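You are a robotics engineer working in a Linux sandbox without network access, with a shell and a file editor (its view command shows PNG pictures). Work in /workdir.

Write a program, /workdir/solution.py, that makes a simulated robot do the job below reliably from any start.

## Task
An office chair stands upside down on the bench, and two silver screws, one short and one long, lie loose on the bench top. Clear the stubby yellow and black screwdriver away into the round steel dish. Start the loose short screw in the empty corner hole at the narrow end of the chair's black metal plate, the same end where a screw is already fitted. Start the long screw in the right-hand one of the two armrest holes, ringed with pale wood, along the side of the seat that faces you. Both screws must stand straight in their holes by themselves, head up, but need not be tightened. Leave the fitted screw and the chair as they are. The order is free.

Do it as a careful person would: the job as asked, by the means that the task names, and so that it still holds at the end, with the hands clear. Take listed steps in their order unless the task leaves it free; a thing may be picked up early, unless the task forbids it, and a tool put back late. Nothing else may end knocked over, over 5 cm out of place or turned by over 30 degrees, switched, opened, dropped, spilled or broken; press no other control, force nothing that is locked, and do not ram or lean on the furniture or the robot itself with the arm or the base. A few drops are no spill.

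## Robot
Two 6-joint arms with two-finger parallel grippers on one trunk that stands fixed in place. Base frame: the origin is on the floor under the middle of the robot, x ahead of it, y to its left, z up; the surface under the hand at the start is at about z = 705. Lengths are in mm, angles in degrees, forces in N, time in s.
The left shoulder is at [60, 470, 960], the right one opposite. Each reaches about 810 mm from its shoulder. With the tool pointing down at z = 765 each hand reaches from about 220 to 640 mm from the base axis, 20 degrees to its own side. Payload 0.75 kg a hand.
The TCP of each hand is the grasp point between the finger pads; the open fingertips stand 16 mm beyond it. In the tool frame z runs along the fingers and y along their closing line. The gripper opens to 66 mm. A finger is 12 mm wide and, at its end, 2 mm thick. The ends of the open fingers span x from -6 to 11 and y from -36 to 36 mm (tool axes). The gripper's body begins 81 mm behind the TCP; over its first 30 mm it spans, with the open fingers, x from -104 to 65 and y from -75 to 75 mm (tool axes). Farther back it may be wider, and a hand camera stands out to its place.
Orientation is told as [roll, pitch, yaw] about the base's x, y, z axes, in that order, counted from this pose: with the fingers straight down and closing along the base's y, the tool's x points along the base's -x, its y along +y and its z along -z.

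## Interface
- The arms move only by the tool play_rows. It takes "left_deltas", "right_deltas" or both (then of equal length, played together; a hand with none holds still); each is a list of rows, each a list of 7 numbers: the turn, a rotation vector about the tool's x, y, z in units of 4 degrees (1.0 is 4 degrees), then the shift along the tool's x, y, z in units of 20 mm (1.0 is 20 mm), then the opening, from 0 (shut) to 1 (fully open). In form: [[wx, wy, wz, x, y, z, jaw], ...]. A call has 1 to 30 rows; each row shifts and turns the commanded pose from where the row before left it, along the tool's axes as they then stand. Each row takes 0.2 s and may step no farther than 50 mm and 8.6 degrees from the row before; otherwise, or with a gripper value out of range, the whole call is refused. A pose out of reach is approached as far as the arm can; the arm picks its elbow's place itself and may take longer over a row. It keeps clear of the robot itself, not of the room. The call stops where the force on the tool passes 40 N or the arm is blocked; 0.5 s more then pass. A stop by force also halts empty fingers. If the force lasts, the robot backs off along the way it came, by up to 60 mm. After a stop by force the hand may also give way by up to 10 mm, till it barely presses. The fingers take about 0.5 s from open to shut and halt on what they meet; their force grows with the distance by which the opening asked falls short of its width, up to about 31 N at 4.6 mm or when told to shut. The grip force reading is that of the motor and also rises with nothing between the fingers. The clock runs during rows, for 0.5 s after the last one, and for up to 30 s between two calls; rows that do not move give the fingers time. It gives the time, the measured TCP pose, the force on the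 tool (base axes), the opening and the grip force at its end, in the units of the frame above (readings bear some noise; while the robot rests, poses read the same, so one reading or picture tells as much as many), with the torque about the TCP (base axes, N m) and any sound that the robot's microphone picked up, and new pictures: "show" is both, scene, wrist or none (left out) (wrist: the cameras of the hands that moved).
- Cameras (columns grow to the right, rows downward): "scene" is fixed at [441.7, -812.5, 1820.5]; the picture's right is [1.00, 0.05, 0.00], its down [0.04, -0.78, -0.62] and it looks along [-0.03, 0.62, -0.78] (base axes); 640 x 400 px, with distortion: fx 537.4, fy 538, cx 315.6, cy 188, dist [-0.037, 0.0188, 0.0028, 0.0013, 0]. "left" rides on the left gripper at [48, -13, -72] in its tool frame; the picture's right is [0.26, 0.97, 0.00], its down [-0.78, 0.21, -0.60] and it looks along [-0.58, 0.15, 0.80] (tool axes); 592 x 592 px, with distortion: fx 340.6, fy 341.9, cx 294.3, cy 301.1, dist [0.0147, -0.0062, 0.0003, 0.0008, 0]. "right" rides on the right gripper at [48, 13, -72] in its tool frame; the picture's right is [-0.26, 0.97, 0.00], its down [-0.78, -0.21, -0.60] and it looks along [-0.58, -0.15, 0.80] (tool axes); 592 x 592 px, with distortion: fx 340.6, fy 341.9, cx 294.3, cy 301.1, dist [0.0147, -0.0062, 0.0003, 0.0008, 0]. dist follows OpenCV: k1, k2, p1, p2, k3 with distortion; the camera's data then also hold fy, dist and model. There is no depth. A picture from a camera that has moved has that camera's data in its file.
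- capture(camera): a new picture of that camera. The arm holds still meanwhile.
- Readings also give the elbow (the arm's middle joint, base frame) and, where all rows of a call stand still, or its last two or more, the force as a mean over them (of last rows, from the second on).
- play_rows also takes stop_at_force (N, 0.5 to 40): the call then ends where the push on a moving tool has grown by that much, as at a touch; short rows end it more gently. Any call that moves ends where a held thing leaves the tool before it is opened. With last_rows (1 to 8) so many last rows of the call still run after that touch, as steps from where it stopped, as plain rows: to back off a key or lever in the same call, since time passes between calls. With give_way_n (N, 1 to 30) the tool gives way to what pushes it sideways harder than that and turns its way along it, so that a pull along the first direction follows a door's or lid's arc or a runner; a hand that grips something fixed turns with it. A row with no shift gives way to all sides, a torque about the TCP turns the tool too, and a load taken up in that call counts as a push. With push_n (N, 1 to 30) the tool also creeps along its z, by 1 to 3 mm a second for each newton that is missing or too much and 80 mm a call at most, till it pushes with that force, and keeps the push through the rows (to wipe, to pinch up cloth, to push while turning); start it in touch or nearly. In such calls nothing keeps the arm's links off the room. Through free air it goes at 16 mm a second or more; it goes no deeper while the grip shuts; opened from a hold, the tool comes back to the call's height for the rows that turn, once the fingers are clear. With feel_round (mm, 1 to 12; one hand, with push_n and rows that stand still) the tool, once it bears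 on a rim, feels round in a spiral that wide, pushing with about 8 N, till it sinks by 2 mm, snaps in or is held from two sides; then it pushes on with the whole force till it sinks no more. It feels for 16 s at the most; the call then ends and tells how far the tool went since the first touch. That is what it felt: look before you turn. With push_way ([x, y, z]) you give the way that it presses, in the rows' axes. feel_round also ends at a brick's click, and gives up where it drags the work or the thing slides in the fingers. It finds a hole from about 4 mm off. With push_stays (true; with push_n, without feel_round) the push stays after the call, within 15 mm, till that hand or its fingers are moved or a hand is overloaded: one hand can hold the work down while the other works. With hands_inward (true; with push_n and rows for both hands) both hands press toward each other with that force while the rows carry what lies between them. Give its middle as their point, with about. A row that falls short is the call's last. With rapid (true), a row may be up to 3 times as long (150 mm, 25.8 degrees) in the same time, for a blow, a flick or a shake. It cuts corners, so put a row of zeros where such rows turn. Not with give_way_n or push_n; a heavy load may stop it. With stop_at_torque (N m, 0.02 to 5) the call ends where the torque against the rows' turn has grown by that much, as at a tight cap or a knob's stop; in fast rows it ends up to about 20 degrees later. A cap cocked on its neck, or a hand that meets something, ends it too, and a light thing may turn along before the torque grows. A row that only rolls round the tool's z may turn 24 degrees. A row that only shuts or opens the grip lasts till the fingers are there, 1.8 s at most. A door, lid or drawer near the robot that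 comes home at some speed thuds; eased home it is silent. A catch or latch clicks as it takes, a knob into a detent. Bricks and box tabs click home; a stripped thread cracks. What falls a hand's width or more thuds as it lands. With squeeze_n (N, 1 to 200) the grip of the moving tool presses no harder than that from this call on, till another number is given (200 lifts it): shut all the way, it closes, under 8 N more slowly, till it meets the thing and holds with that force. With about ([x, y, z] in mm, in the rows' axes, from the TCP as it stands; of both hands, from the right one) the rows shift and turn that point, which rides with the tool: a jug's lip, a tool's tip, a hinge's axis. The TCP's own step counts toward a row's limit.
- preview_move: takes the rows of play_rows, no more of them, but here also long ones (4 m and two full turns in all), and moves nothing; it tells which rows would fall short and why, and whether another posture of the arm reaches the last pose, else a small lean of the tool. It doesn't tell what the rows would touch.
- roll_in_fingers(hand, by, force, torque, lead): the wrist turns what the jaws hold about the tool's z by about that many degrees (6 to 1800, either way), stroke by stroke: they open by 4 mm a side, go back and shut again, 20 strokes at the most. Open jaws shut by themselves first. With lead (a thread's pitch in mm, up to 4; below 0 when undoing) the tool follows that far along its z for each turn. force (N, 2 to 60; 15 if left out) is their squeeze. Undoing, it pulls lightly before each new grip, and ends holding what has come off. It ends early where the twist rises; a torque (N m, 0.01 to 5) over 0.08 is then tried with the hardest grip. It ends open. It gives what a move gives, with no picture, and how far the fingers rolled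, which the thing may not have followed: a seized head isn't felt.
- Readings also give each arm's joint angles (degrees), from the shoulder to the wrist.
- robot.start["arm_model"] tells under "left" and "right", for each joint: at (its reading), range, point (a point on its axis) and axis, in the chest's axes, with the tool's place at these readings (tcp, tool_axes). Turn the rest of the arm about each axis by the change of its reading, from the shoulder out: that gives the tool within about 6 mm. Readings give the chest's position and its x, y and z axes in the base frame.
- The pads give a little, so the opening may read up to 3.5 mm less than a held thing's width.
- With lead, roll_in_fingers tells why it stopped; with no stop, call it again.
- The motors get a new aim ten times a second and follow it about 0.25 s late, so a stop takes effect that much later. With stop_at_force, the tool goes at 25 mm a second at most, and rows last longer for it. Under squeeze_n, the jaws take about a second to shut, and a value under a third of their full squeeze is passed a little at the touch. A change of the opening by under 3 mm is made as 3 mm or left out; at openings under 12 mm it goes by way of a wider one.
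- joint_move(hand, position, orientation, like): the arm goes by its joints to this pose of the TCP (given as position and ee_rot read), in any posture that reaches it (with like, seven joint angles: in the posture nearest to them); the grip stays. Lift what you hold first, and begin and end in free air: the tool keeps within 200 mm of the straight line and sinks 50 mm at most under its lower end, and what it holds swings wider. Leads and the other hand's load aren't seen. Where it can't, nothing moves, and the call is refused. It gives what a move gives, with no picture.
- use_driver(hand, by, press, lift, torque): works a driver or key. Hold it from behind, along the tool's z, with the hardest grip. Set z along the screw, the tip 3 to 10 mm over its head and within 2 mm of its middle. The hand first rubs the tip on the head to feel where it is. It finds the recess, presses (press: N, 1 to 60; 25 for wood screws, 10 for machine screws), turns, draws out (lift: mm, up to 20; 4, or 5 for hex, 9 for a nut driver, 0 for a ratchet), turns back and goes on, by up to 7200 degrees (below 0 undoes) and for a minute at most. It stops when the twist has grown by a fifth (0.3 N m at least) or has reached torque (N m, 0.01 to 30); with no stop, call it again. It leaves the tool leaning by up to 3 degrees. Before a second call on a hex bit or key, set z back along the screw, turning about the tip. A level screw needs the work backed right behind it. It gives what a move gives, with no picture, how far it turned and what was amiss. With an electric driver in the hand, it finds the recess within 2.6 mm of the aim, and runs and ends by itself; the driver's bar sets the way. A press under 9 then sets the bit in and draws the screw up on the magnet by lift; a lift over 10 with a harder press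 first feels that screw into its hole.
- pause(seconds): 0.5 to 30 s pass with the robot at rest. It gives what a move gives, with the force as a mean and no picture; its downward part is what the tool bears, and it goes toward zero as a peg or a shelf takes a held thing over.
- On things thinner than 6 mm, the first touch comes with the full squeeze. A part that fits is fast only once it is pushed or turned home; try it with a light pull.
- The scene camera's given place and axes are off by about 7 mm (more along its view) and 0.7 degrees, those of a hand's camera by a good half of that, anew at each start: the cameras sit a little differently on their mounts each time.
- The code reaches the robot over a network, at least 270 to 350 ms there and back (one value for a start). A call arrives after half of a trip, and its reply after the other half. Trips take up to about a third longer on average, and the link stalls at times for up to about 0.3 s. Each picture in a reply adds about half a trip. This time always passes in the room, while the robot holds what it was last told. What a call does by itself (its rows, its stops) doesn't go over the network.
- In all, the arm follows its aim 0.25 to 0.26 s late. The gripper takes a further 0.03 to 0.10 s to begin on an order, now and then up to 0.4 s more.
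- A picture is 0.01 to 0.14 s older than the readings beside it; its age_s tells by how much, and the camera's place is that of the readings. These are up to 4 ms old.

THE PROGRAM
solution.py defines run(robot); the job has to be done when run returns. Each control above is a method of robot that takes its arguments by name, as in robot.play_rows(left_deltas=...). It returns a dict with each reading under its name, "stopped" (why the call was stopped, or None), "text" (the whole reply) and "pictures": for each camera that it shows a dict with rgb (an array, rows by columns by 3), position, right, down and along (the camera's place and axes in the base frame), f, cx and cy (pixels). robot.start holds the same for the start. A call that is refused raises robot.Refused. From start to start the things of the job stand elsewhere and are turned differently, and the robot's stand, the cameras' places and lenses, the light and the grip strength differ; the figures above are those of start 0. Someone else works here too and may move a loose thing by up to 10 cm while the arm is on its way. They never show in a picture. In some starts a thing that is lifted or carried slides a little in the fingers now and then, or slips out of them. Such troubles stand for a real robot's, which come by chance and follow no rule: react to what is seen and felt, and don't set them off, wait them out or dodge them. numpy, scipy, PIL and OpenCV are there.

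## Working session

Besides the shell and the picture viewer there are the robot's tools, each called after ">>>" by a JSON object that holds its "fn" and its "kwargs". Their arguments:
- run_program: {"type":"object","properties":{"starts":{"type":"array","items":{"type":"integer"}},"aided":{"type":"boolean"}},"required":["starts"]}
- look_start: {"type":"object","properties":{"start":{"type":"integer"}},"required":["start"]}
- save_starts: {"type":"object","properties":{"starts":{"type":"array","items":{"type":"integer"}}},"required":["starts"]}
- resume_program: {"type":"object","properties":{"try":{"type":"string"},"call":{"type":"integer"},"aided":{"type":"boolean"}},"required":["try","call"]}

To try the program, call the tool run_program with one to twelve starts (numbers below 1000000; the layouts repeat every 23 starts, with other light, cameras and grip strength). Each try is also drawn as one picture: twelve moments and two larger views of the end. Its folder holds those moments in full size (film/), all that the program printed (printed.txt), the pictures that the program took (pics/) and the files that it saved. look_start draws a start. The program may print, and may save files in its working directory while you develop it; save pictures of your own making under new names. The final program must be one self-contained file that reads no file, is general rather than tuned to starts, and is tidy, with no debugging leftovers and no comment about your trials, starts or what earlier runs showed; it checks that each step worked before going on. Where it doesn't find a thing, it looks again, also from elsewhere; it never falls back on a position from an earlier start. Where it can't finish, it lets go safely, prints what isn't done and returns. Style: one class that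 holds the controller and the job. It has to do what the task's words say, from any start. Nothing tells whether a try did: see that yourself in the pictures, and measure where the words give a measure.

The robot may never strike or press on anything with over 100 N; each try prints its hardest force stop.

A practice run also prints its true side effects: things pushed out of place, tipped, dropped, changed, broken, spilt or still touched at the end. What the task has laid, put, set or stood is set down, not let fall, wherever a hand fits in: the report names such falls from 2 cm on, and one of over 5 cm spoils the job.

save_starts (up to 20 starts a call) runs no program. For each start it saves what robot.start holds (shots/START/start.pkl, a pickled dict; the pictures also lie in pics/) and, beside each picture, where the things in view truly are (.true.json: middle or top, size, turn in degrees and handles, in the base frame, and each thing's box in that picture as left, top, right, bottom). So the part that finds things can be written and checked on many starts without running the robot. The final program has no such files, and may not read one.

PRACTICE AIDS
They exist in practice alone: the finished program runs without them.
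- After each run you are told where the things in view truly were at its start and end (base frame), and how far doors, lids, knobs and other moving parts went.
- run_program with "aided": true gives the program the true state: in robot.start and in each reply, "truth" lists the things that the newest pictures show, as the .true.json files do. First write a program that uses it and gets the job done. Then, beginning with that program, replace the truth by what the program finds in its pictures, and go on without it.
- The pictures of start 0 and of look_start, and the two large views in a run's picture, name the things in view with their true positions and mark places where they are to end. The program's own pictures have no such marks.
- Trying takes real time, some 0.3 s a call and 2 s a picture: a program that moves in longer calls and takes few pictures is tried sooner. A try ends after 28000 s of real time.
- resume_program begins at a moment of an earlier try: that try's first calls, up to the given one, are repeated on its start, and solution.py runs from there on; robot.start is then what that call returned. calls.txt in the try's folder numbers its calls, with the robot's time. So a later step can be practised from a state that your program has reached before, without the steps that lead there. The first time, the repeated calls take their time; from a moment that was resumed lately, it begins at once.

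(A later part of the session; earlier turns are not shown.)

```bash
cd /workdir && cat parts/40_cam.py parts/50_find.py
```

```text
    # ------------------------------------------------------------------ pictures and self-calibration

    def photograph(self, hand):
        self.play(hand, [self.still_row(hand)], show='wrist')
        return self.view_from(hand, self.reply['pictures'][hand])

    def view_from(self, hand, picture):
        lens = np.array([[picture['f'], 0, picture['cx']], [0, picture['fy'], picture['cy']], [0, 0, 1]])
        return Record(hand=hand, joints=self.arms[hand].joints, width=self.width(hand), rgb=picture['rgb'],
                      shade=np.log(cv2.GaussianBlur(np.float32(picture['rgb'][..., 0]), (0, 0), .6) + 25),
                      lens=lens, distortion=np.array(picture['dist'], float))

    def camera(self, hand, joints, errors=None):
        """The place and axes of a hand's camera at these joint readings."""
        arm = self.arms[hand]
        errors = arm.errors if errors is None else errors
        place, axes = self.chain(hand, joints + errors[:6])[2:]
        return place + axes @ (arm.camera_place + errors[6:9]), axes @ rotation(errors[9:]) @ arm.camera_axes

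    def pixels(self, view, points):
        """Where points of the room lie in a picture; far outside it if they are behind the camera."""
        place, axes = self.camera(view.hand, view.joints)
        local = (points - place) @ axes
        x, y = np.moveaxis(np.clip(local[..., :2] / np.maximum(local[..., 2:], 1e-3), -5, 5), -1, 0)
        k1, k2, p1, p2 = view.distortion[:4]
        square = np.minimum(x * x + y * y, 2)
        gain = 1 + k1 * square + k2 * square ** 2
        bent = np.stack([x * gain + 2 * p1 * x * y + p2 * (square + 2 * x * x),
                         y * gain + 2 * p2 * x * y + p1 * (square + 2 * y * y)], axis=-1)
        return bent * np.diag(view.lens)[:2] + view.lens[:2, 2]

    def free_sight(self, view, margin):
        """A mask of the pixels that the hand's own fingers don't hide."""
        mask = np.ones(view.rgb.shape[:2], np.uint8)
        place, axes = self.chain(view.hand, view.joints + self.arms[view.hand].errors[:6])[2:]
        for side in (-1, 1):
            corners = (FINGER + [0, view.width / 2, 0]) * [1, side, 1]
            outline = cv2.convexHull(self.pixels(view, place + corners @ axes.T).astype(np.int32))
            cv2.fillPoly(mask, [outline], 0)
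            cv2.polylines(mask, [outline], True, 0, 2 * margin + 1)
        return mask

    def from_above(self, view, middle, reach, grain):
        """A picture redrawn as a map of the level square round a point, and a mask of what it really shows."""
        points = self.grid(middle, reach, grain)
        spots = self.pixels(view, points).astype(np.float32)
        seen = cv2.remap(self.free_sight(view, 5), spots, None, cv2.INTER_NEAREST)
        return cv2.remap(view.rgb, spots, None, cv2.INTER_LINEAR, borderMode=cv2.BORDER_REPLICATE).astype(np.float32), seen > 0

    def mosaic(self, views, middle, reach, grain):
        """The points of a level square, and their colour as most pictures show it, with 1 for a middling grey."""
        points = self.grid(middle, reach, grain)
        layers = []
        for view in views:
            picture, seen = self.from_above(view, middle, reach, grain)
            seen &= unit(self.camera(view.hand, view.joints)[0] - points)[..., 2] > .3
            grey = np.percentile(view.rgb[self.free_sight(view, 5) > 0], 30, axis=0) + 5
            layers.append(np.where(seen[..., None], (picture + 5) / np.float32(grey), np.inf))
        layers = np.sort(layers, axis=0)
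        count = np.isfinite(layers).sum(0, keepdims=True)
        halves = [np.take_along_axis(layers, np.maximum(index, 0), 0)[0] for index in ((count - 1) // 2, count // 2)]
        return points, np.where(count[0] > 0, np.mean(halves, axis=0), 1)

    @staticmethod
    def grid(middle, reach, grain):
        steps = np.arange(-round(reach / grain), round(reach / grain) + 1) * grain
        return middle + np.stack(np.broadcast_arrays(steps[:, None], steps, 0), axis=-1)

    def remember(self, view):
        """Adds a picture to those that calibrate the arms, with the spots that it shares with earlier ones."""
        grey = cv2.GaussianBlur(cv2.cvtColor(view.rgb, cv2.COLOR_RGB2GRAY), (0, 0), .8)
        spots, looks = self.sift.detectAndCompute(cv2.createCLAHE(3, (4, 4)).apply(grey), self.free_sight(view, 25))
        if len(spots) < 20:
            return view
        flat = cv2.undistortPoints(np.array([[spot.pt] for spot in spots]), view.lens, view.distortion)[:, 0]
        view.rays = np.c_[flat, np.ones(len(flat))]
        view.looks = np.sqrt(looks / looks.sum(1, keepdims=True))
        for index, earlier in enumerate(self.views):
            likeness = view.looks @ earlier.looks.T
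            here, there = np.arange(len(likeness)), likeness.argmax(1)
            second, best = np.partition(likeness, -2)[:, -2:].T
            good = (likeness.argmax(0)[there] == here) & (1 - best < .64 * (1 - second))
            good &= length(view.rays - earlier.rays[there]) > .01
            if good.sum() >= 12:
                one, two = view.rays[good], earlier.rays[there[good]]
                agree = cv2.findEssentialMat(one[:, :2], two[:, :2], np.eye(3), cv2.RANSAC, .999, .004)[1]
                if agree is not None and agree.sum() >= 10:
                    kept = self.random.permutation(np.flatnonzero(agree))[:60]
                    self.matches += [(len(self.views), index, *one[k], *two[k]) for k in kept]
        self.views.append(view)
        return view

    def match_rays(self, errors):
        """Origins and directions of the two rays of every shared spot, for these errors of both arms."""
        places, axes = np.zeros((len(self.views), 3)), np.zeros((len(self.views), 3, 3))
        for hand, arm_errors in zip(HANDS, errors.reshape(2, 12)):
            own = [index for index, view in enumerate(self.views) if view.hand == hand]
            places[own], axes[own] = self.camera(hand, np.array([self.views[k].joints for k in own]), arm_errors)
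        table = self.match_table
        return [(places[index], unit(np.einsum('nij,nj->ni', axes[index], rays)))
                for index, rays in ((table[:, 0].astype(int), table[:, 2:5]), (table[:, 1].astype(int), table[:, 5:]))]

    def calibrate(self):
        """Finds the errors of the joint readings and camera mounts that make the rays to each shared spot meet."""
        self.match_table = np.array(self.matches)
        expected = np.tile([.7, .7, .7, 1.5, 2.5, 1.5, 5, 5, 5, .4, .4, .4], 2)

        def misses(errors, tolerance):
            (place, one), (other_place, two) = self.match_rays(errors)
            base = unit(other_place - place)
            normal = np.cross(base, one)
            miss = 340 * (normal * two).sum(1) / np.hypot(length(normal), length(np.cross(base, two)) + 1e-3)
            return np.r_[np.sign(miss) * np.sqrt(np.log1p((miss / tolerance) ** 2)), errors / expected]

        errors = np.concatenate([arm.errors for arm in self.arms.values()])
        for tolerance in (1,) if errors.any() else (20, 4, 1):
            errors = least_squares(misses, errors, x_scale=expected, args=(tolerance,), ftol=1e-5, max_nfev=25).x
        for arm, arm_errors in zip(self.arms.values(), errors.reshape(2, 12)):
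            arm.errors = arm_errors

    # ------------------------------------------------------------------ finding things

    @staticmethod
    def lay_pattern(points, cues, turns):
        """Where and how turned a pattern scores highest; a cue is a map, spots of the pattern and their weights."""
        grain = points[1, 0, 0] - points[0, 0, 0]
        best = Record(score=-np.inf)
        for turn in turns:
            score = sum(weight * np.roll(cue, -np.round(about_z(turn)[:2, :2] @ spot[:2] / grain).astype(int), (0, 1))
                        for cue, spots, weights in cues for spot, weight in zip(spots, weights))
            if score.max() > best.score:
                best = Record(score=score.max(), heading=turn, axes=about_z(turn), place=points[peak(score)])
        return best

    def find_chair(self):
        """Lays the pattern of pale armrest holes, black parts and grey cloth on a map of the seat's level."""
        points, colour = self.mosaic(self.views, np.array([620, 0, self.bench + SEAT_THICKNESS]), 600, 3.)
        pale, shade = np.log(colour.min(2)), disc_mean(np.log(colour.mean(2)), 3)
        wood = np.clip(disc_mean(pale, 3) - np.maximum(disc_mean(pale, 13, 8), -.3), 0, .6)
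        chair = self.lay_pattern(points, [(wood, ARMREST_HOLES, [1.5, 2, .7, .4]),
                                          (np.clip(-shade, -.3, .5), BLACK_SPOTS, [.5] * 6),
                                          (.2 - np.clip(np.abs(shade - .1), .2, .8), CLOTH_SPOTS, [.7] * 5)], range(-70, 71))
        chair.rods = np.vstack([CHAIR_RODS] + [self.leg(turn) for turn in range(0, 360, 12)])
        chair.berth = LEG_BERTH
        return chair if chair.score > 2 else None

    @staticmethod
    def leg(turn):
        return np.c_[LEG_RODS[:, :3] @ about_z(turn).T, LEG_RODS[:, 3:6] @ about_z(turn).T, LEG_RODS[:, 6]]

    def find_legs(self):
        """Turns the five legs until they lie on the dark bars that the pictures show above the seat."""
        turns = np.arange(360)
        axis = LEG_RODS[0, :3] + np.linspace(.4, .95, 12)[:, None] * (LEG_RODS[0, 3:6] - LEG_RODS[0, :3])
        points = self.chair.place + axis @ (self.chair.axes @ about_z(turns)).swapaxes(1, 2)
        total, count = np.zeros(360), np.zeros(360)
        for view in self.views:
            sight = points - self.camera(view.hand, view.joints)[0]
            across = 34 * unit(np.cross(sight, points[:, -1:] - points[:, :1]))
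            spots = self.pixels(view, np.array([points, points + across, points - across]))
            seen = (sample(np.pad(self.free_sight(view, 8)[1:-1, 1:-1], 1), spots) > 0).all(0)
            on, above, below = sample(view.shade, spots)
            total += (seen * np.clip(np.minimum(above, below) - on, -.3, 1)).sum(1)
            count += seen.sum(1)
        scores = total.reshape(5, 72).sum(0) / (count.reshape(5, 72).sum(0) + 20)
        scores = ndimage.gaussian_filter1d(scores, 2, mode='wrap')
        return scores.argmax(), scores.max()

    def find_dish(self, views):
        """The dish: the round edges of its bright rim and floor, each looked for at its own height."""
        distances = self.grid(np.zeros(3), DISH_RADIUS + 10, 2.)[..., :2]
        outward, distances = unit(distances + 1e-6), length(distances)
        scores = []
        for height, edges in (DISH_HEIGHT, ((DISH_RADIUS - 7, 1), (DISH_RADIUS - 1, -1))), (DISH_FLOOR, ((FLOOR_RADIUS, -1),)):
            points, colour = self.mosaic(views, np.array([380, 0, self.bench + height]), 480, 2.)
            slopes = np.stack(np.gradient(np.log(colour.mean(2))), axis=-1)
            slopes *= (ndimage.minimum_filter((colour != 1).any(2), 3) / (length(slopes) + .06))[..., None]
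            ring = sum(sign * np.exp(-((distances - radius) / 3) ** 2) for radius, sign in edges)
            scores.append(sum(cv2.filter2D(slopes[..., k], -1, ring * outward[..., k]) for k in (0, 1)) / np.abs(ring).sum())
        score = np.sqrt(np.prod(np.maximum(scores, 0), axis=0)) * (self.chair_distance(points) > DISH_RADIUS / 2)
        return [Record(name='dish', place=points[peak(score)] - DISH_FLOOR * UP, score=score.max())] * int(score.max() > .15)

    def find_driver(self, views, near, reach):
        """The stubby screwdriver on a level top: a yellow belly between black collars and yellow rings, then bright steel."""
        points, colour = self.mosaic(views, near + 1.3 * HANDLE_RADIUS * UP, reach + 70, 1.5)
        red, green, blue = np.moveaxis(np.log(np.float32(colour)), 2, 0)
        yellow = np.clip(5 * (np.minimum(red, green) - blue - np.abs(red - green) / 2 - .3), 0, 1)
        yellow[~self.lies_at(points, near[2], 20)] = 0
        steel = np.clip(disc_mean(blue, 2) - disc_mean(blue, 8, 5), 0, .5) * (disc_mean(yellow, 25) > .01)
        belly = [(-5, -7), (-5, 7), (4, -7), (4, 7), (12, -4), (12, 4)]
        rings = [(-27.5, -8), (-27.5, 0), (-27.5, 8), (30, -4), (30, 4)]
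        plain = [(-19, -8), (-19, 0), (-19, 8), (0, -23), (0, 23), (20, -18), (20, 18), (42, 0), (42, -14), (42, 14), (-42, 0)]
        driver = self.lay_pattern(points, [(np.minimum(disc_mean(yellow, 3.5), .5), belly, [1] * 6),
                                           (np.minimum(disc_mean(yellow, 2), .15), rings, [2] * 5),
                                           (disc_mean(yellow, 1.5), plain, [-1] * 11),
                                           (steel, [(38, 0), (47, 0)], [.7, .7])], range(0, 360, 4))
        driver.place = np.r_[driver.place[:2], near[2]]
        return [Record(name='screwdriver', place=driver.place, heading=driver.heading, score=driver.score,
                       grip=driver.place + HANDLE_RADIUS * UP, bank=24., opening=54., width=31.)] * int(driver.score > 3)

    def find_bare_bench(self, near):
        """Points of the bench with room round them: it looks there as it does round a point that is known to be on it."""
        points, colour = self.mosaic(self.views, np.array([400, 0, self.bench]), 480, 6.)
        shade = cv2.GaussianBlur(np.log(colour), (0, 0), 1)
        shade -= np.median(shade[length(points - near) < 70], axis=0)
        plain = (np.abs(shade.mean(2)) < .4) & (np.ptp(shade, axis=2) < .15) & (colour != 1).any(2)
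        plain &= (self.chair_distance(points) > 0) & (points[..., 0] > SLAB_FRONT + 40)
        return points[ndimage.distance_transform_edt(plain, 6.) > 45]

    def climb(self, score, start, spread, rounds=7, count=500):
        """The numbers near a first guess that score highest, found by narrowing down on the best of random ones."""
        mean, scatter = np.array(start, float), np.diag(np.square(spread))
        for _ in range(rounds):
            guesses = self.random.multivariate_normal(mean, scatter, count)
            best = guesses[np.argsort(-score(guesses))[:count // 16]]
            mean, scatter = best.mean(0), np.cov(best.T) + scatter / 12
        return mean

    def outline_match(self, view, tips, axes, parts, blur):
        """How clearly a picture shows the outline of screws with these tips and axes.

        The parts are runs of outline points, each told by its distance from the tip, radius and angle round the
        axis. A point counts by the step in brightness across it, looked for at least blur mm to either side.
        """
        sight = tips + 12 * axes - self.camera(view.hand, view.joints)[0]
        step = max(blur, 1.2 * length(sight).mean() / view.lens[0, 0])
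        sight = unit(sight)
        across = unit(np.cross(axes, sight))
        upward = np.cross(sight, across)
        backward = np.cross(across, axes) * np.sign((axes * sight).sum(-1, keepdims=True))
        tips, axes, across, upward, backward = (v[:, None, None] for v in (tips, axes, across, upward, backward))
        along, radius, angle = np.moveaxis(parts[..., None], -2, 0)
        cosine, sine = np.cos(np.radians(angle)), np.sin(np.radians(angle))
        edge = tips + along * axes + radius * (cosine * across + sine * backward)
        spots, outer = self.pixels(view, np.array([edge, edge + step * (cosine * across - sine * upward)]))
        inside, outside, beyond = (sample(view.shade, spots + (outer - spots) * k) for k in (-1, 1, 2.5))
        steps = np.maximum(inside - outside, .7 * (outside - inside)) - .7 * np.abs(outside - beyond)
        return np.exp(np.log(np.clip(steps.mean(-1), -.02, .7) + .06).mean(-1)) - .06

    @staticmethod
    def outline(size, shank, tip=True, head=True):
        """The parts of a screw's outline that can be seen: a stretch of the shank, and perhaps the two ends."""
        run = np.linspace(0, 1, 7)
        low, high = shank
        parts = [(low + (high - low) * (half + run) / 2, SHANK_RADIUS, side) for half in (0, 1) for side in (0, 180)]
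        if tip:
            parts += [(0, SHANK_RADIUS - .4, first + 50 * run) for first in (40, 90)]
        if head:
            parts += [(size - 3, HEAD_RADIUS - .2, side + 90 * (run - .5)) for side in (0, 180)]
            parts += [(size - 1.3, HEAD_RADIUS - 1.2, -50 - 80 * run)]
        return np.array([np.stack(np.broadcast_arrays(*part, run)[:3], axis=-1) for part in parts])

    @staticmethod
    def lying(guesses, size):
        """Tips and axes of screws that lie on a level top, given the point under their middle and their heading."""
        slope = (HEAD_RADIUS - SHANK_RADIUS) / (size - 3)
        axes = unit(slope * UP - heading(guesses[..., 3]))
        return guesses[..., :3] + (SHANK_RADIUS + slope * size / 2) * UP - axes * size / 2, axes

    def lying_screw(self, name, place, direction, score=0.):
        size = SCREW_LENGTHS[name]
        tip, axis = self.lying(np.r_[place, direction], size)
        return Record(name=name, place=place, heading=direction, score=score, tip=tip, axis=axis,
                      grip=tip + axis * (size - HEAD_HEIGHT / 2), bank=12., opening=30., width=11.3)

    def fit_lying_screw(self, name, views, near, spread=2.5, directions=(-180, 180)):
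        """How a screw best fits the pictures round a point of a level top, with its heading within a range."""
        size = SCREW_LENGTHS[name]
        parts, beyond = self.outline(size, (1.5, size - 7)), self.outline(size, (-8, -1.5), tip=False, head=False)

        def score(guesses, blur, parts=parts):
            return np.mean([self.outline_match(view, *self.lying(guesses, size), parts, blur) for view in views], axis=0)

        rise = 1.5 if len(views) > 1 else .001
        rough = np.column_stack([near + self.random.normal(0, [spread, spread, rise], (3000, 3)), self.random.uniform(*directions, 3000)])
        first = rough[score(rough, 1.5).argmax()]
        fits = [self.climb(lambda guesses: score(guesses, 1.), first + [0, 0, 0, turn], [2, 2, rise, 8], 4, 300) for turn in (0, 180)]
        fits = np.array([self.climb(lambda guesses: score(guesses, 0), fit, [.6, .6, rise / 2, 2], 4, 200) for fit in fits])
        scores = score(fits, 0) - score(fits, 0, beyond) / 2
        return self.lying_screw(name, fits[scores.argmax(), :3], fits[scores.argmax(), 3], scores.max())

    def fit_upright_screw(self, name, view, tip, axis, sunk=0.):
        """A screw that is held or stands in a hole, shifted and tilted across the line of sight till it fits a picture."""
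        size = SCREW_LENGTHS[name]
        parts = self.outline(size, (sunk + 1.5, size - 7), tip=not sunk)
        middle = tip + axis * size / 2
        across = unit(np.cross(axis, middle - self.camera(view.hand, view.joints)[0]))

        def moved(guesses):
            axes = unit(axis + np.tan(np.radians(guesses[..., 2:])) * across)
            return middle + guesses[..., :2] @ [across, axis] - axes * size / 2, axes

        rough = self.climb(lambda guesses: self.outline_match(view, *moved(guesses), parts, .8), np.zeros(3), [2, 2.5, 8], 4, 1000)
        fit = self.climb(lambda guesses: self.outline_match(view, *moved(guesses), parts, 0), rough, [.5, .7, 2], 5, 300)
        return Record(tip=moved(fit)[0], axis=moved(fit)[1], across=across, aside=fit[0], raised=fit[1], lean=fit[2],
                      score=self.outline_match(view, *moved(fit[None]), parts, 0)[0])

    def find_tip(self, view, tip, axis):
        """Where a held screw really ends, and how clearly: the patch of its shape that is most unlike the picture on both sides."""
        sight = unit(tip - self.camera(view.hand, view.joints)[0])
        across = unit(np.cross(axis, sight))
        along, aside = np.arange(-60, 100)[:, None] / 10, np.arange(-60, 61) / 10
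        spots = self.pixels(view, tip + along[..., None] * axis + aside[:, None] * across)
        strip = np.log(cv2.remap(np.float32(view.rgb), np.float32(spots), None, cv2.INTER_LINEAR) + 25)
        sides = [strip[:, np.abs(aside - 4.8 * side) < .6].mean(1, keepdims=True) * (.5 + side * aside[:, None] / 9.6) for side in (-1, 1)]
        unlike = np.abs(strip - sum(sides)).mean(-1)
        unlike /= unlike + .4 * unlike[90:, 35:-35].mean() + .01
        bulge = abs(sight @ axis) / length(np.cross(sight, axis)) * np.sqrt(np.maximum((SHANK_RADIUS - .5) ** 2 - aside ** 2, 0))
        inside = ((np.abs(aside) < SHANK_RADIUS) & (along > -bulge))[30:120, 15:-15]
        weights = np.exp(-(ndimage.distance_transform_edt(inside) + ndimage.distance_transform_edt(~inside)) ** 2 / 150)
        weights /= np.where(inside, weights[inside].sum(), -weights[~inside].sum())
        score = cv2.matchTemplate(np.float32(unlike), np.float32(weights), cv2.TM_CCORR)
        row, column = peak(score)
        return tip + along[30 + row] * axis + aside[45 + column] * across, score.max()

    def sees(self, view, point, room=10.):
        spots = self.pixels(view, point + room * np.array([[1, 0, 0], [-1, 0, 0], [0, 1, 0], [0, -1, 0], [0, 0, 0]]))
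        return sample(np.pad(self.free_sight(view, 3)[1:-1, 1:-1], 1), spots).all()

    def find_screws(self, views, near, reach):
        """The screws that lie on a level top."""
        points, colour = self.mosaic(views, near + 4 * UP, reach + 35, 1.5)
        shade = np.log(colour.mean(2))
        detail = np.abs(cv2.GaussianBlur(shade, (0, 0), .7) - cv2.GaussianBlur(shade, (0, 0), 3))
        glint = disc_mean(detail, 9) / (disc_mean(detail, 22, 14) + .015)
        glint[~self.lies_at(points, near[2], 8) | (points[..., 0] < SLAB_FRONT + 10) | (length(points - near) > 1.4 * reach)] = 0
        glint[length(points - self.last_seen['dish']) < DISH_RADIUS + 15] = 0
        screws = []
        for _ in range(2 + int(reach // 80)):
            if glint.max() <= 0:
                break
            spot = points[peak(glint)]
            glint[length(points - spot) < 25] = 0
            close = sorted((view for view in views if self.sees(view, spot)),
                           key=lambda view: length(self.camera(view.hand, view.joints)[0] - spot))[:4]
            if close:
                fits = [self.fit_lying_screw(name, close, spot - 4 * UP) for name in SCREW_LENGTHS]
                screws.append(max(fits, key=lambda fit: fit.score))
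        return [screw for screw in screws if screw.score > .12]

    def level_under(self, points, margin=0.):
        """The level of the seat or of the bench, whichever lies under these points; the seat counts as wider by the margin."""
        return self.bench + SEAT_THICKNESS * (self.chair_distance(points * [1, 1, 0] + (self.bench + 10) * UP) < margin)

    def lies_at(self, points, level, margin):
        return np.abs(self.level_under(points, margin) - level) < SEAT_THICKNESS / 2

    def find(self, name, views, near, reach):
        """What looks like the named thing in these pictures, on the bench or the seat round a point, the clearest first."""
        if name == 'dish':
            return self.find_dish(views)
        finder = self.find_driver if name == 'screwdriver' else self.find_screws
        for level in sorted((self.bench, self.bench + SEAT_THICKNESS), key=lambda level: abs(level - near[2])):
            found = [thing for thing in finder(views, np.r_[near[:2], level], reach) if thing.name == name]
            if found:
                return sorted(found, key=lambda thing: -thing.score)
        return []

    def hole_regions(self, name, spots, drift):
        """What is seen round a hole's mouth, as masks: first all that is looked at, then the dark wall, then the rest.

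        The drift is how far the line of sight moves along the level for every mm that it sinks.
        """
        if name == 'long screw':
            bore = length(spots) < BORE_RADIUS
            floor = bore & (length(spots + BORE_DEPTH * drift) < BORE_RADIUS)
            return length(spots) < NUT_RADIUS + 2.5, bore & ~floor, floor, length(spots) < NUT_RADIUS
        under = spots + PLATE_THICKNESS * drift
        top, bottom = (length(np.maximum(np.abs(u @ self.chair.axes[:2, :2]) - [0, SLOT_STRETCH], 0)) - SLOT_RADIUS for u in (spots, under))
        inside = (top < 0) & (bottom < 0)
        return (top < 3, (top < -.4) & ~inside, np.abs(top) < .4, inside, inside & (length(under) < NUT_RADIUS),
                inside & (length(under) < BORE_RADIUS))

    def find_hole(self, name, view, near, reach, grain=.2):
        """The line of sight to a screw's hole, or None: where the hole's regions best account for the picture's shades."""
        eye = self.camera(view.hand, view.joints)[0]
        spots = self.grid(np.zeros(3), 11, grain)[..., :2]
        window, *regions = self.hole_regions(name, spots, (near - eye)[:2] / (eye - near)[2])
        blur = np.exp(-.8 * length(spots @ (self.pixels(view, near + np.eye(3)[:2]) - self.pixels(view, near))) ** 2)
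        layers = [np.ones(window.shape), spots[..., 0], spots[..., 1]]
        layers += [cv2.filter2D(np.float64(region), -1, blur / blur.sum()) for region in regions if region.sum() > 20]
        basis, mixing = np.linalg.qr(np.array(layers)[:, window].T)
        kernels = np.zeros((len(layers), *window.shape))
        kernels[:, window] = basis.T
        picture, seen = self.from_above(view, near, reach + 11, grain)
        picture = np.log(np.float64(picture) + 25)
        shares = np.array([cv2.filter2D(picture, -1, kernel) for kernel in kernels])
        total = cv2.filter2D((picture ** 2).sum(-1), -1, np.float64(window)) - (shares[:3] ** 2).sum((0, -1))
        score = (shares[3:] ** 2).sum((0, -1)) / (total + .005 * window.sum())
        wall = np.tensordot(np.linalg.pinv(mixing)[3], shares.sum(-1), 1)
        points = self.grid(near, reach + 11, grain)
        score *= (wall < 0) & (length(points - near) < reach) & ndimage.minimum_filter(seen, int(14 / grain))
        return Record(eye=eye, way=unit(points[peak(score)] - eye), place=points[peak(score)], score=score.max()) if score.max() > .5 else None

    @staticmethod
    def crossing(sights):
        """The point nearest to some lines of sight, and by how much the worst of them misses it."""
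        across = np.array([np.eye(3) - np.outer(sight.way, sight.way) for sight in sights])
        eyes = np.array([sight.eye for sight in sights])
        point = np.linalg.lstsq(across.sum(0), np.einsum('nij,nj->i', across, eyes))[0]
        return point, length(np.einsum('nij,nj->ni', across, point - eyes)).max()
```

```bash
cd /workdir && cat parts/60_steps.py
```

```text
    # ------------------------------------------------------------------ looking round

    def look_round(self, outlooks):
        """Pictures from both hands, drawn back over the slab."""
        return [self.remember(self.photograph(hand)) for hand in sorted(HANDS, key=lambda hand: hand != self.working)
                for outlook in outlooks if self.travel(hand, self.drawn_back(hand, *outlook))]

    def look_at(self, hands, target, elevation=80., azimuth=None, distance=85.):
        """A picture of a point from as near the wished side, height and distance as one of the hands can get, or None."""
        azimuths, tilts, rolls, distances = combinations(range(0, 360, 12), range(0, 90, 10), (0, 45, 90, 180, -90, -45),
                                                         (85, 120, 170, 230))
        axes = leaning(azimuths, tilts, rolls)
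        places = target - axes[..., 2] * distances[:, None]
        options = []
        for hand in hands:
            sight = target - places - axes @ self.arms[hand].camera_place
            wish = leaning(bearing(sight) if azimuth is None else azimuth, 90 - elevation)[..., 2]
            hidden = np.min([self.chair_distance(target - unit(sight) * back) for back in (30, 60, 100, 150)], axis=0) < 3
            cost = 5 * length(unit(sight) - wish) + np.abs(distances - distance) / 60 + np.abs(rolls) / 360 + 10 * hidden
            options.append(self.choose(hand, places, axes, cost + (hand != self.working) / 2, 0))
        for option in sorted(filter(None, options), key=lambda option: option.cost):
            if self.travel(option.hand, option.entry):
                return self.remember(self.photograph(option.hand))
        return None

    def survey(self):
        """Draws both hands back, calibrates them on the room, and finds the chair with its legs."""
        for hand in HANDS:
            self.remember(self.view_from(hand, self.robot.start['pictures'][hand]))
            self.line_to(hand, np.r_[140, self.pose(hand)[0][1:]])
        for hand in HANDS:
            self.travel(hand, self.parked(hand))
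        for outlooks in OUTLOOKS, MORE_OUTLOOKS:
            self.look_round(outlooks)
            self.calibrate()
            self.chair = self.find_chair()
            if self.chair:
                break
        else:
            raise RuntimeError('the chair was not found')
        for hand in HANDS:
            toward = bearing(self.chair.place - [190, -self.arms[hand].sign * 210, 0]) * self.arms[hand].sign
            if self.travel(hand, self.drawn_back(hand, (190, 210, 1000), toward, 62)):
                self.remember(self.photograph(hand))
        turn, score = self.find_legs()
        if score > .05:
            self.chair.rods = np.vstack([CHAIR_RODS] + [self.leg(turn + 72 * k) for k in range(5)])
        self.last_seen = dict.fromkeys(('dish', 'screwdriver', *SCREW_LENGTHS), (self.chair.place * [.5, .5, 0] + self.bench * UP))
        for dish in self.find_dish(self.views):
            self.last_seen['dish'] = dish.place
        things = self.find('screwdriver', self.views, self.on_chair(np.array([-100, 0, 0])), 250)
        things += self.find_screws(self.views, np.array([420, 0, self.bench]), 450)
        for thing in sorted(things, key=lambda thing: thing.score):
            self.last_seen[thing.name] = thing.place
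        self.bare_bench = self.find_bare_bench(self.last_seen['long screw'])

    def on_chair(self, spot):
        return self.chair.place + spot @ self.chair.axes.T

    def locate(self, name):
        """Finds a loose thing by a close look: where it was last seen, or else where a new look round suggests."""
        near = self.last_seen[name]
        for outlooks in None, OUTLOOKS, MORE_OUTLOOKS:
            guesses = [thing.place for thing in self.find(name, self.look_round(outlooks), near, 320)] if outlooks else [near]
            for guess, elevation in product(guesses[:3], (80, 55)):
                view = self.look_at(HANDS, guess, elevation, distance=200 if name == 'dish' else 85)
                found = self.find(name, [view], guess, 130) if view else []
                if found:
                    self.last_seen[name] = found[0].place
                    return found[0]
        raise RuntimeError(f'the {name} was not found')

    def locate_hole(self, name):
        """Finds a screw's hole where the lines of sight from several close looks cross."""
        near = self.on_chair(HOLES[name])
        sights = []
        for elevation, azimuth in (60, None), (40, -35), (40, 35), (55, -60), (55, 60), (45, 0):
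            view = self.look_at(HANDS, near, elevation, azimuth and self.chair.heading + azimuth)
            sight = view and self.find_hole(name, view, near, 25)
            for earlier in sights if sight else ():
                place, miss = self.crossing([earlier, sight])
                if miss < 1.5 and length(earlier.way - sight.way) > .3 and abs(place[2] - near[2]) < 10:
                    return Record(place=place, depth=BORE_DEPTH + HOLES[name][2], stood=None)
            if sight:
                sights.append(sight)
                near = sights[0].place
        raise RuntimeError(f'the hole for the {name} was not found')

    # ------------------------------------------------------------------ moving what lies on a top

    @staticmethod
    def grasp_axes(direction, pitch, bank, roll):
        """Tool axes that close across a lying thing, leaning along it by the pitch and sideways by the bank."""
        return about_z(direction) @ about_x(bank) @ leaning(0., pitch, roll)

    @staticmethod
    def fingertip_level(places, axes, opening):
        return places[..., 2] + axes[..., 2, :] @ FINGER_END - np.abs(axes[..., 2, :2]) @ [6, opening / 2 + 2]

    def grasp_places(self, middle, axes, level, opening):
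        """Where the TCP has to be for the pads to take a thing round this middle, with the fingertips just on the top."""
        places = middle - 4 * axes[..., 2] + (2 * axes[..., 2:, 0] - FINGER_END[0]) * axes[..., 0]
        return places + axes[..., 2] * (np.maximum(level - self.fingertip_level(places, axes, opening), 0) / axes[..., 2, 2])[..., None]

    def plan_transfer(self, thing, spots, directions, cost):
        """The hand and poses that best take a lying thing and lay it down with its grip at one of the spots."""
        banks = np.linspace(-thing.bank, thing.bank, 7)
        index, end_banks = combinations(range(len(spots)), banks)
        index = index.astype(int)
        plans = []
        for hand, pitch, roll in product(HANDS, (0, -12, 12, -24, 24, -36, 36), (0, 180)):
            axes = self.grasp_axes(thing.heading, pitch, banks, roll)
            places = self.grasp_places(thing.grip, axes, thing.place[2], thing.opening)
            take = self.choose(hand, places, axes, np.abs(banks) / 6 + abs(pitch) / 15)
            if take:
                axes = self.grasp_axes(directions[index], pitch, end_banks, roll)
                places = spots[index] - axes @ ((thing.grip - take.place) @ take.axes)
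                leave = self.choose(hand, places, axes, cost[index] + np.abs(end_banks) / 6)
                plans += [(take, leave)] if leave else []
        if not plans:
            raise RuntimeError(f'no hand can move the {thing.name}')
        return min(plans, key=lambda plan: plan[0].cost + plan[1].cost)

    def see_again(self, hand, thing, level):
        """A lying thing as a picture from just above it shows it on a top at this level; None if it lies otherwise now."""
        view = self.photograph(hand)
        eye = self.camera(hand, view.joints)[0]
        near = eye + (thing.place - eye) * (eye[2] - level) / (eye[2] - thing.place[2])
        if thing.name in SCREW_LENGTHS:
            found = [self.fit_lying_screw(thing.name, [view], near, 6., thing.heading + np.array([-15, 15]))]
        else:
            found = self.find_driver([view], near, 20)
        return next((new for new in found if new.score > .08 and abs(wrap(new.heading - thing.heading)) < 20
                     and length(new.place - near) < 25), None)

    def straddle(self, thing, take):
        """Sets the open fingertips down on both sides of a lying thing; returns the thing as last seen, or None.

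        The touch tells the true level of the top. A screw is looked at again from there, and the fingers are set anew if they are off.
        """
        hand, direction = take.hand, thing.heading
        self.line_to(hand, take.place + 40 * UP, take.axes)
        level = thing.place[2]
        for touches in range(5):
            thing = self.see_again(hand, thing, level)
            if thing is None:
                return None
            axes = about_z(thing.heading - direction) @ take.axes
            place = self.grasp_places(thing.grip, axes, level, thing.opening)
            if touches and (np.abs((place - self.pose(hand)[0]) @ axes) < [2, 5, 3]).all():
                return thing
            if touches:
                self.lift(hand, 8)
            rest = self.come_down(hand, place, axes, 4 if touches else LEVEL_DOUBT)
            if rest is None or rest[2] > place[2] + LEVEL_DOUBT + 3:
                return None
            if thing.name not in SCREW_LENGTHS:
                return thing
            level = self.fingertip_level(*self.pose(hand), thing.opening)
        return None

    def pick_up(self, thing, take):
        """Grips and lifts a lying thing; returns how it is held, or None."""
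        hand = take.hand
        if not self.travel(hand, take.entry):
            return None
        self.set_jaws(hand, thing.opening)
        seen = self.straddle(thing, take)
        if seen:
            place, axes = self.pose(hand)
            if abs(self.set_jaws(hand, 0) / thing.width - 1) < .2:
                self.taken_from = Record(hand=hand, place=place, axes=axes, thing=seen,
                                         entry=self.joints_for(hand, place + RISE * UP, axes))
                self.lift(hand, RISE)
                return self.hold_of(seen, place, axes) if self.still_held() else None
            self.set_jaws(hand, thing.opening)
        self.withdraw(hand)
        return None

    @staticmethod
    def hold_of(thing, place, axes):
        """A thing's grip in the tool's axes, and a screw's tip and axis, once the pads have centred it."""
        hold = Record(name=thing.name, grip=(thing.grip - place) @ axes * [1, 0, 1], tips=[])
        if thing.name in SCREW_LENGTHS:
            hold.axis = unit(thing.axis @ axes * [1, 0, 1])
            hold.tip = hold.grip - hold.axis * (SCREW_LENGTHS[thing.name] - HEAD_HEIGHT / 2)
        return hold

    def still_held(self):
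        """Whether the fingers still have what they took; if not, it is to be looked for under the hand."""
        hand, thing = self.taken_from.hand, self.taken_from.thing
        self.play(hand, [self.still_row(hand)] * 2)
        if self.width(hand) > .25 * thing.width:
            return True
        place = self.pose(hand)[0]
        self.last_seen[thing.name] = np.r_[place[:2], self.level_under(place)]
        self.withdraw(hand)
        return False

    def carry(self, goal):
        """Takes the held thing to the posture above a pose; tells whether it got there, and lays it back if it can't."""
        for _ in range(3):
            arrived = self.travel(goal.hand, goal.entry)
            if not self.still_held():
                return False
            if arrived:
                return True
        self.put_back()
        return False

    def lay_down(self, leave, thing):
        """Lowers the held thing till it lies, and lets go of it."""
        self.come_down(leave.hand, leave.place, leave.axes, LEVEL_DOUBT, leeway=2.)
        place, axes = self.pose(leave.hand)
        self.last_seen[thing.name] = np.r_[place[:2], self.level_under(place)]
        self.set_jaws(leave.hand, thing.width + 14)
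        self.withdraw(leave.hand)

    def put_back(self):
        """Lays what is held where it was taken from or, if the way there is barred, on what is under the hand."""
        leave = self.taken_from
        if not self.travel(leave.hand, leave.entry):
            place, axes = self.pose(leave.hand)
            leave = Record(hand=leave.hand, place=np.r_[place[:2], self.level_under(place) + 16], axes=axes, thing=leave.thing)
        self.lay_down(leave, leave.thing)

    def withdraw(self, hand):
        """Lifts the empty hand clear and opens it."""
        self.taken_from = None
        place = self.pose(hand)[0]
        self.lift(hand, max(self.level_under(place, 20) + RISE + 20 - place[2], 0))
        self.set_jaws(hand, FULL_OPENING)

    def clear_driver(self):
        """Lays the stubby screwdriver in the middle of the dish, and sees that it lies there."""
        self.obstacles.pop('dish', None)
        for _ in range(8):
            dish, driver = self.locate('dish'), self.locate('screwdriver')
            if length((driver.place + BELLY * heading(driver.heading) - dish.place)[:2]) < DISH_RADIUS / 2:
                return
            directions = np.arange(0., 360, 15)
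            spots = dish.place + (DISH_FLOOR + HANDLE_RADIUS) * UP - .8 * BELLY * heading(directions)
            take, leave = self.plan_transfer(driver, spots, directions, np.zeros(len(spots)))
            if self.pick_up(driver, take) and self.carry(leave):
                found = self.find_dish([self.photograph(leave.hand)])
                if found and length(found[0].place - dish.place) < 15:
                    leave.place = leave.place + found[0].place - dish.place
                    self.lay_down(leave, driver)
                else:
                    self.put_back()
        raise RuntimeError('it would not stay in the dish')
```

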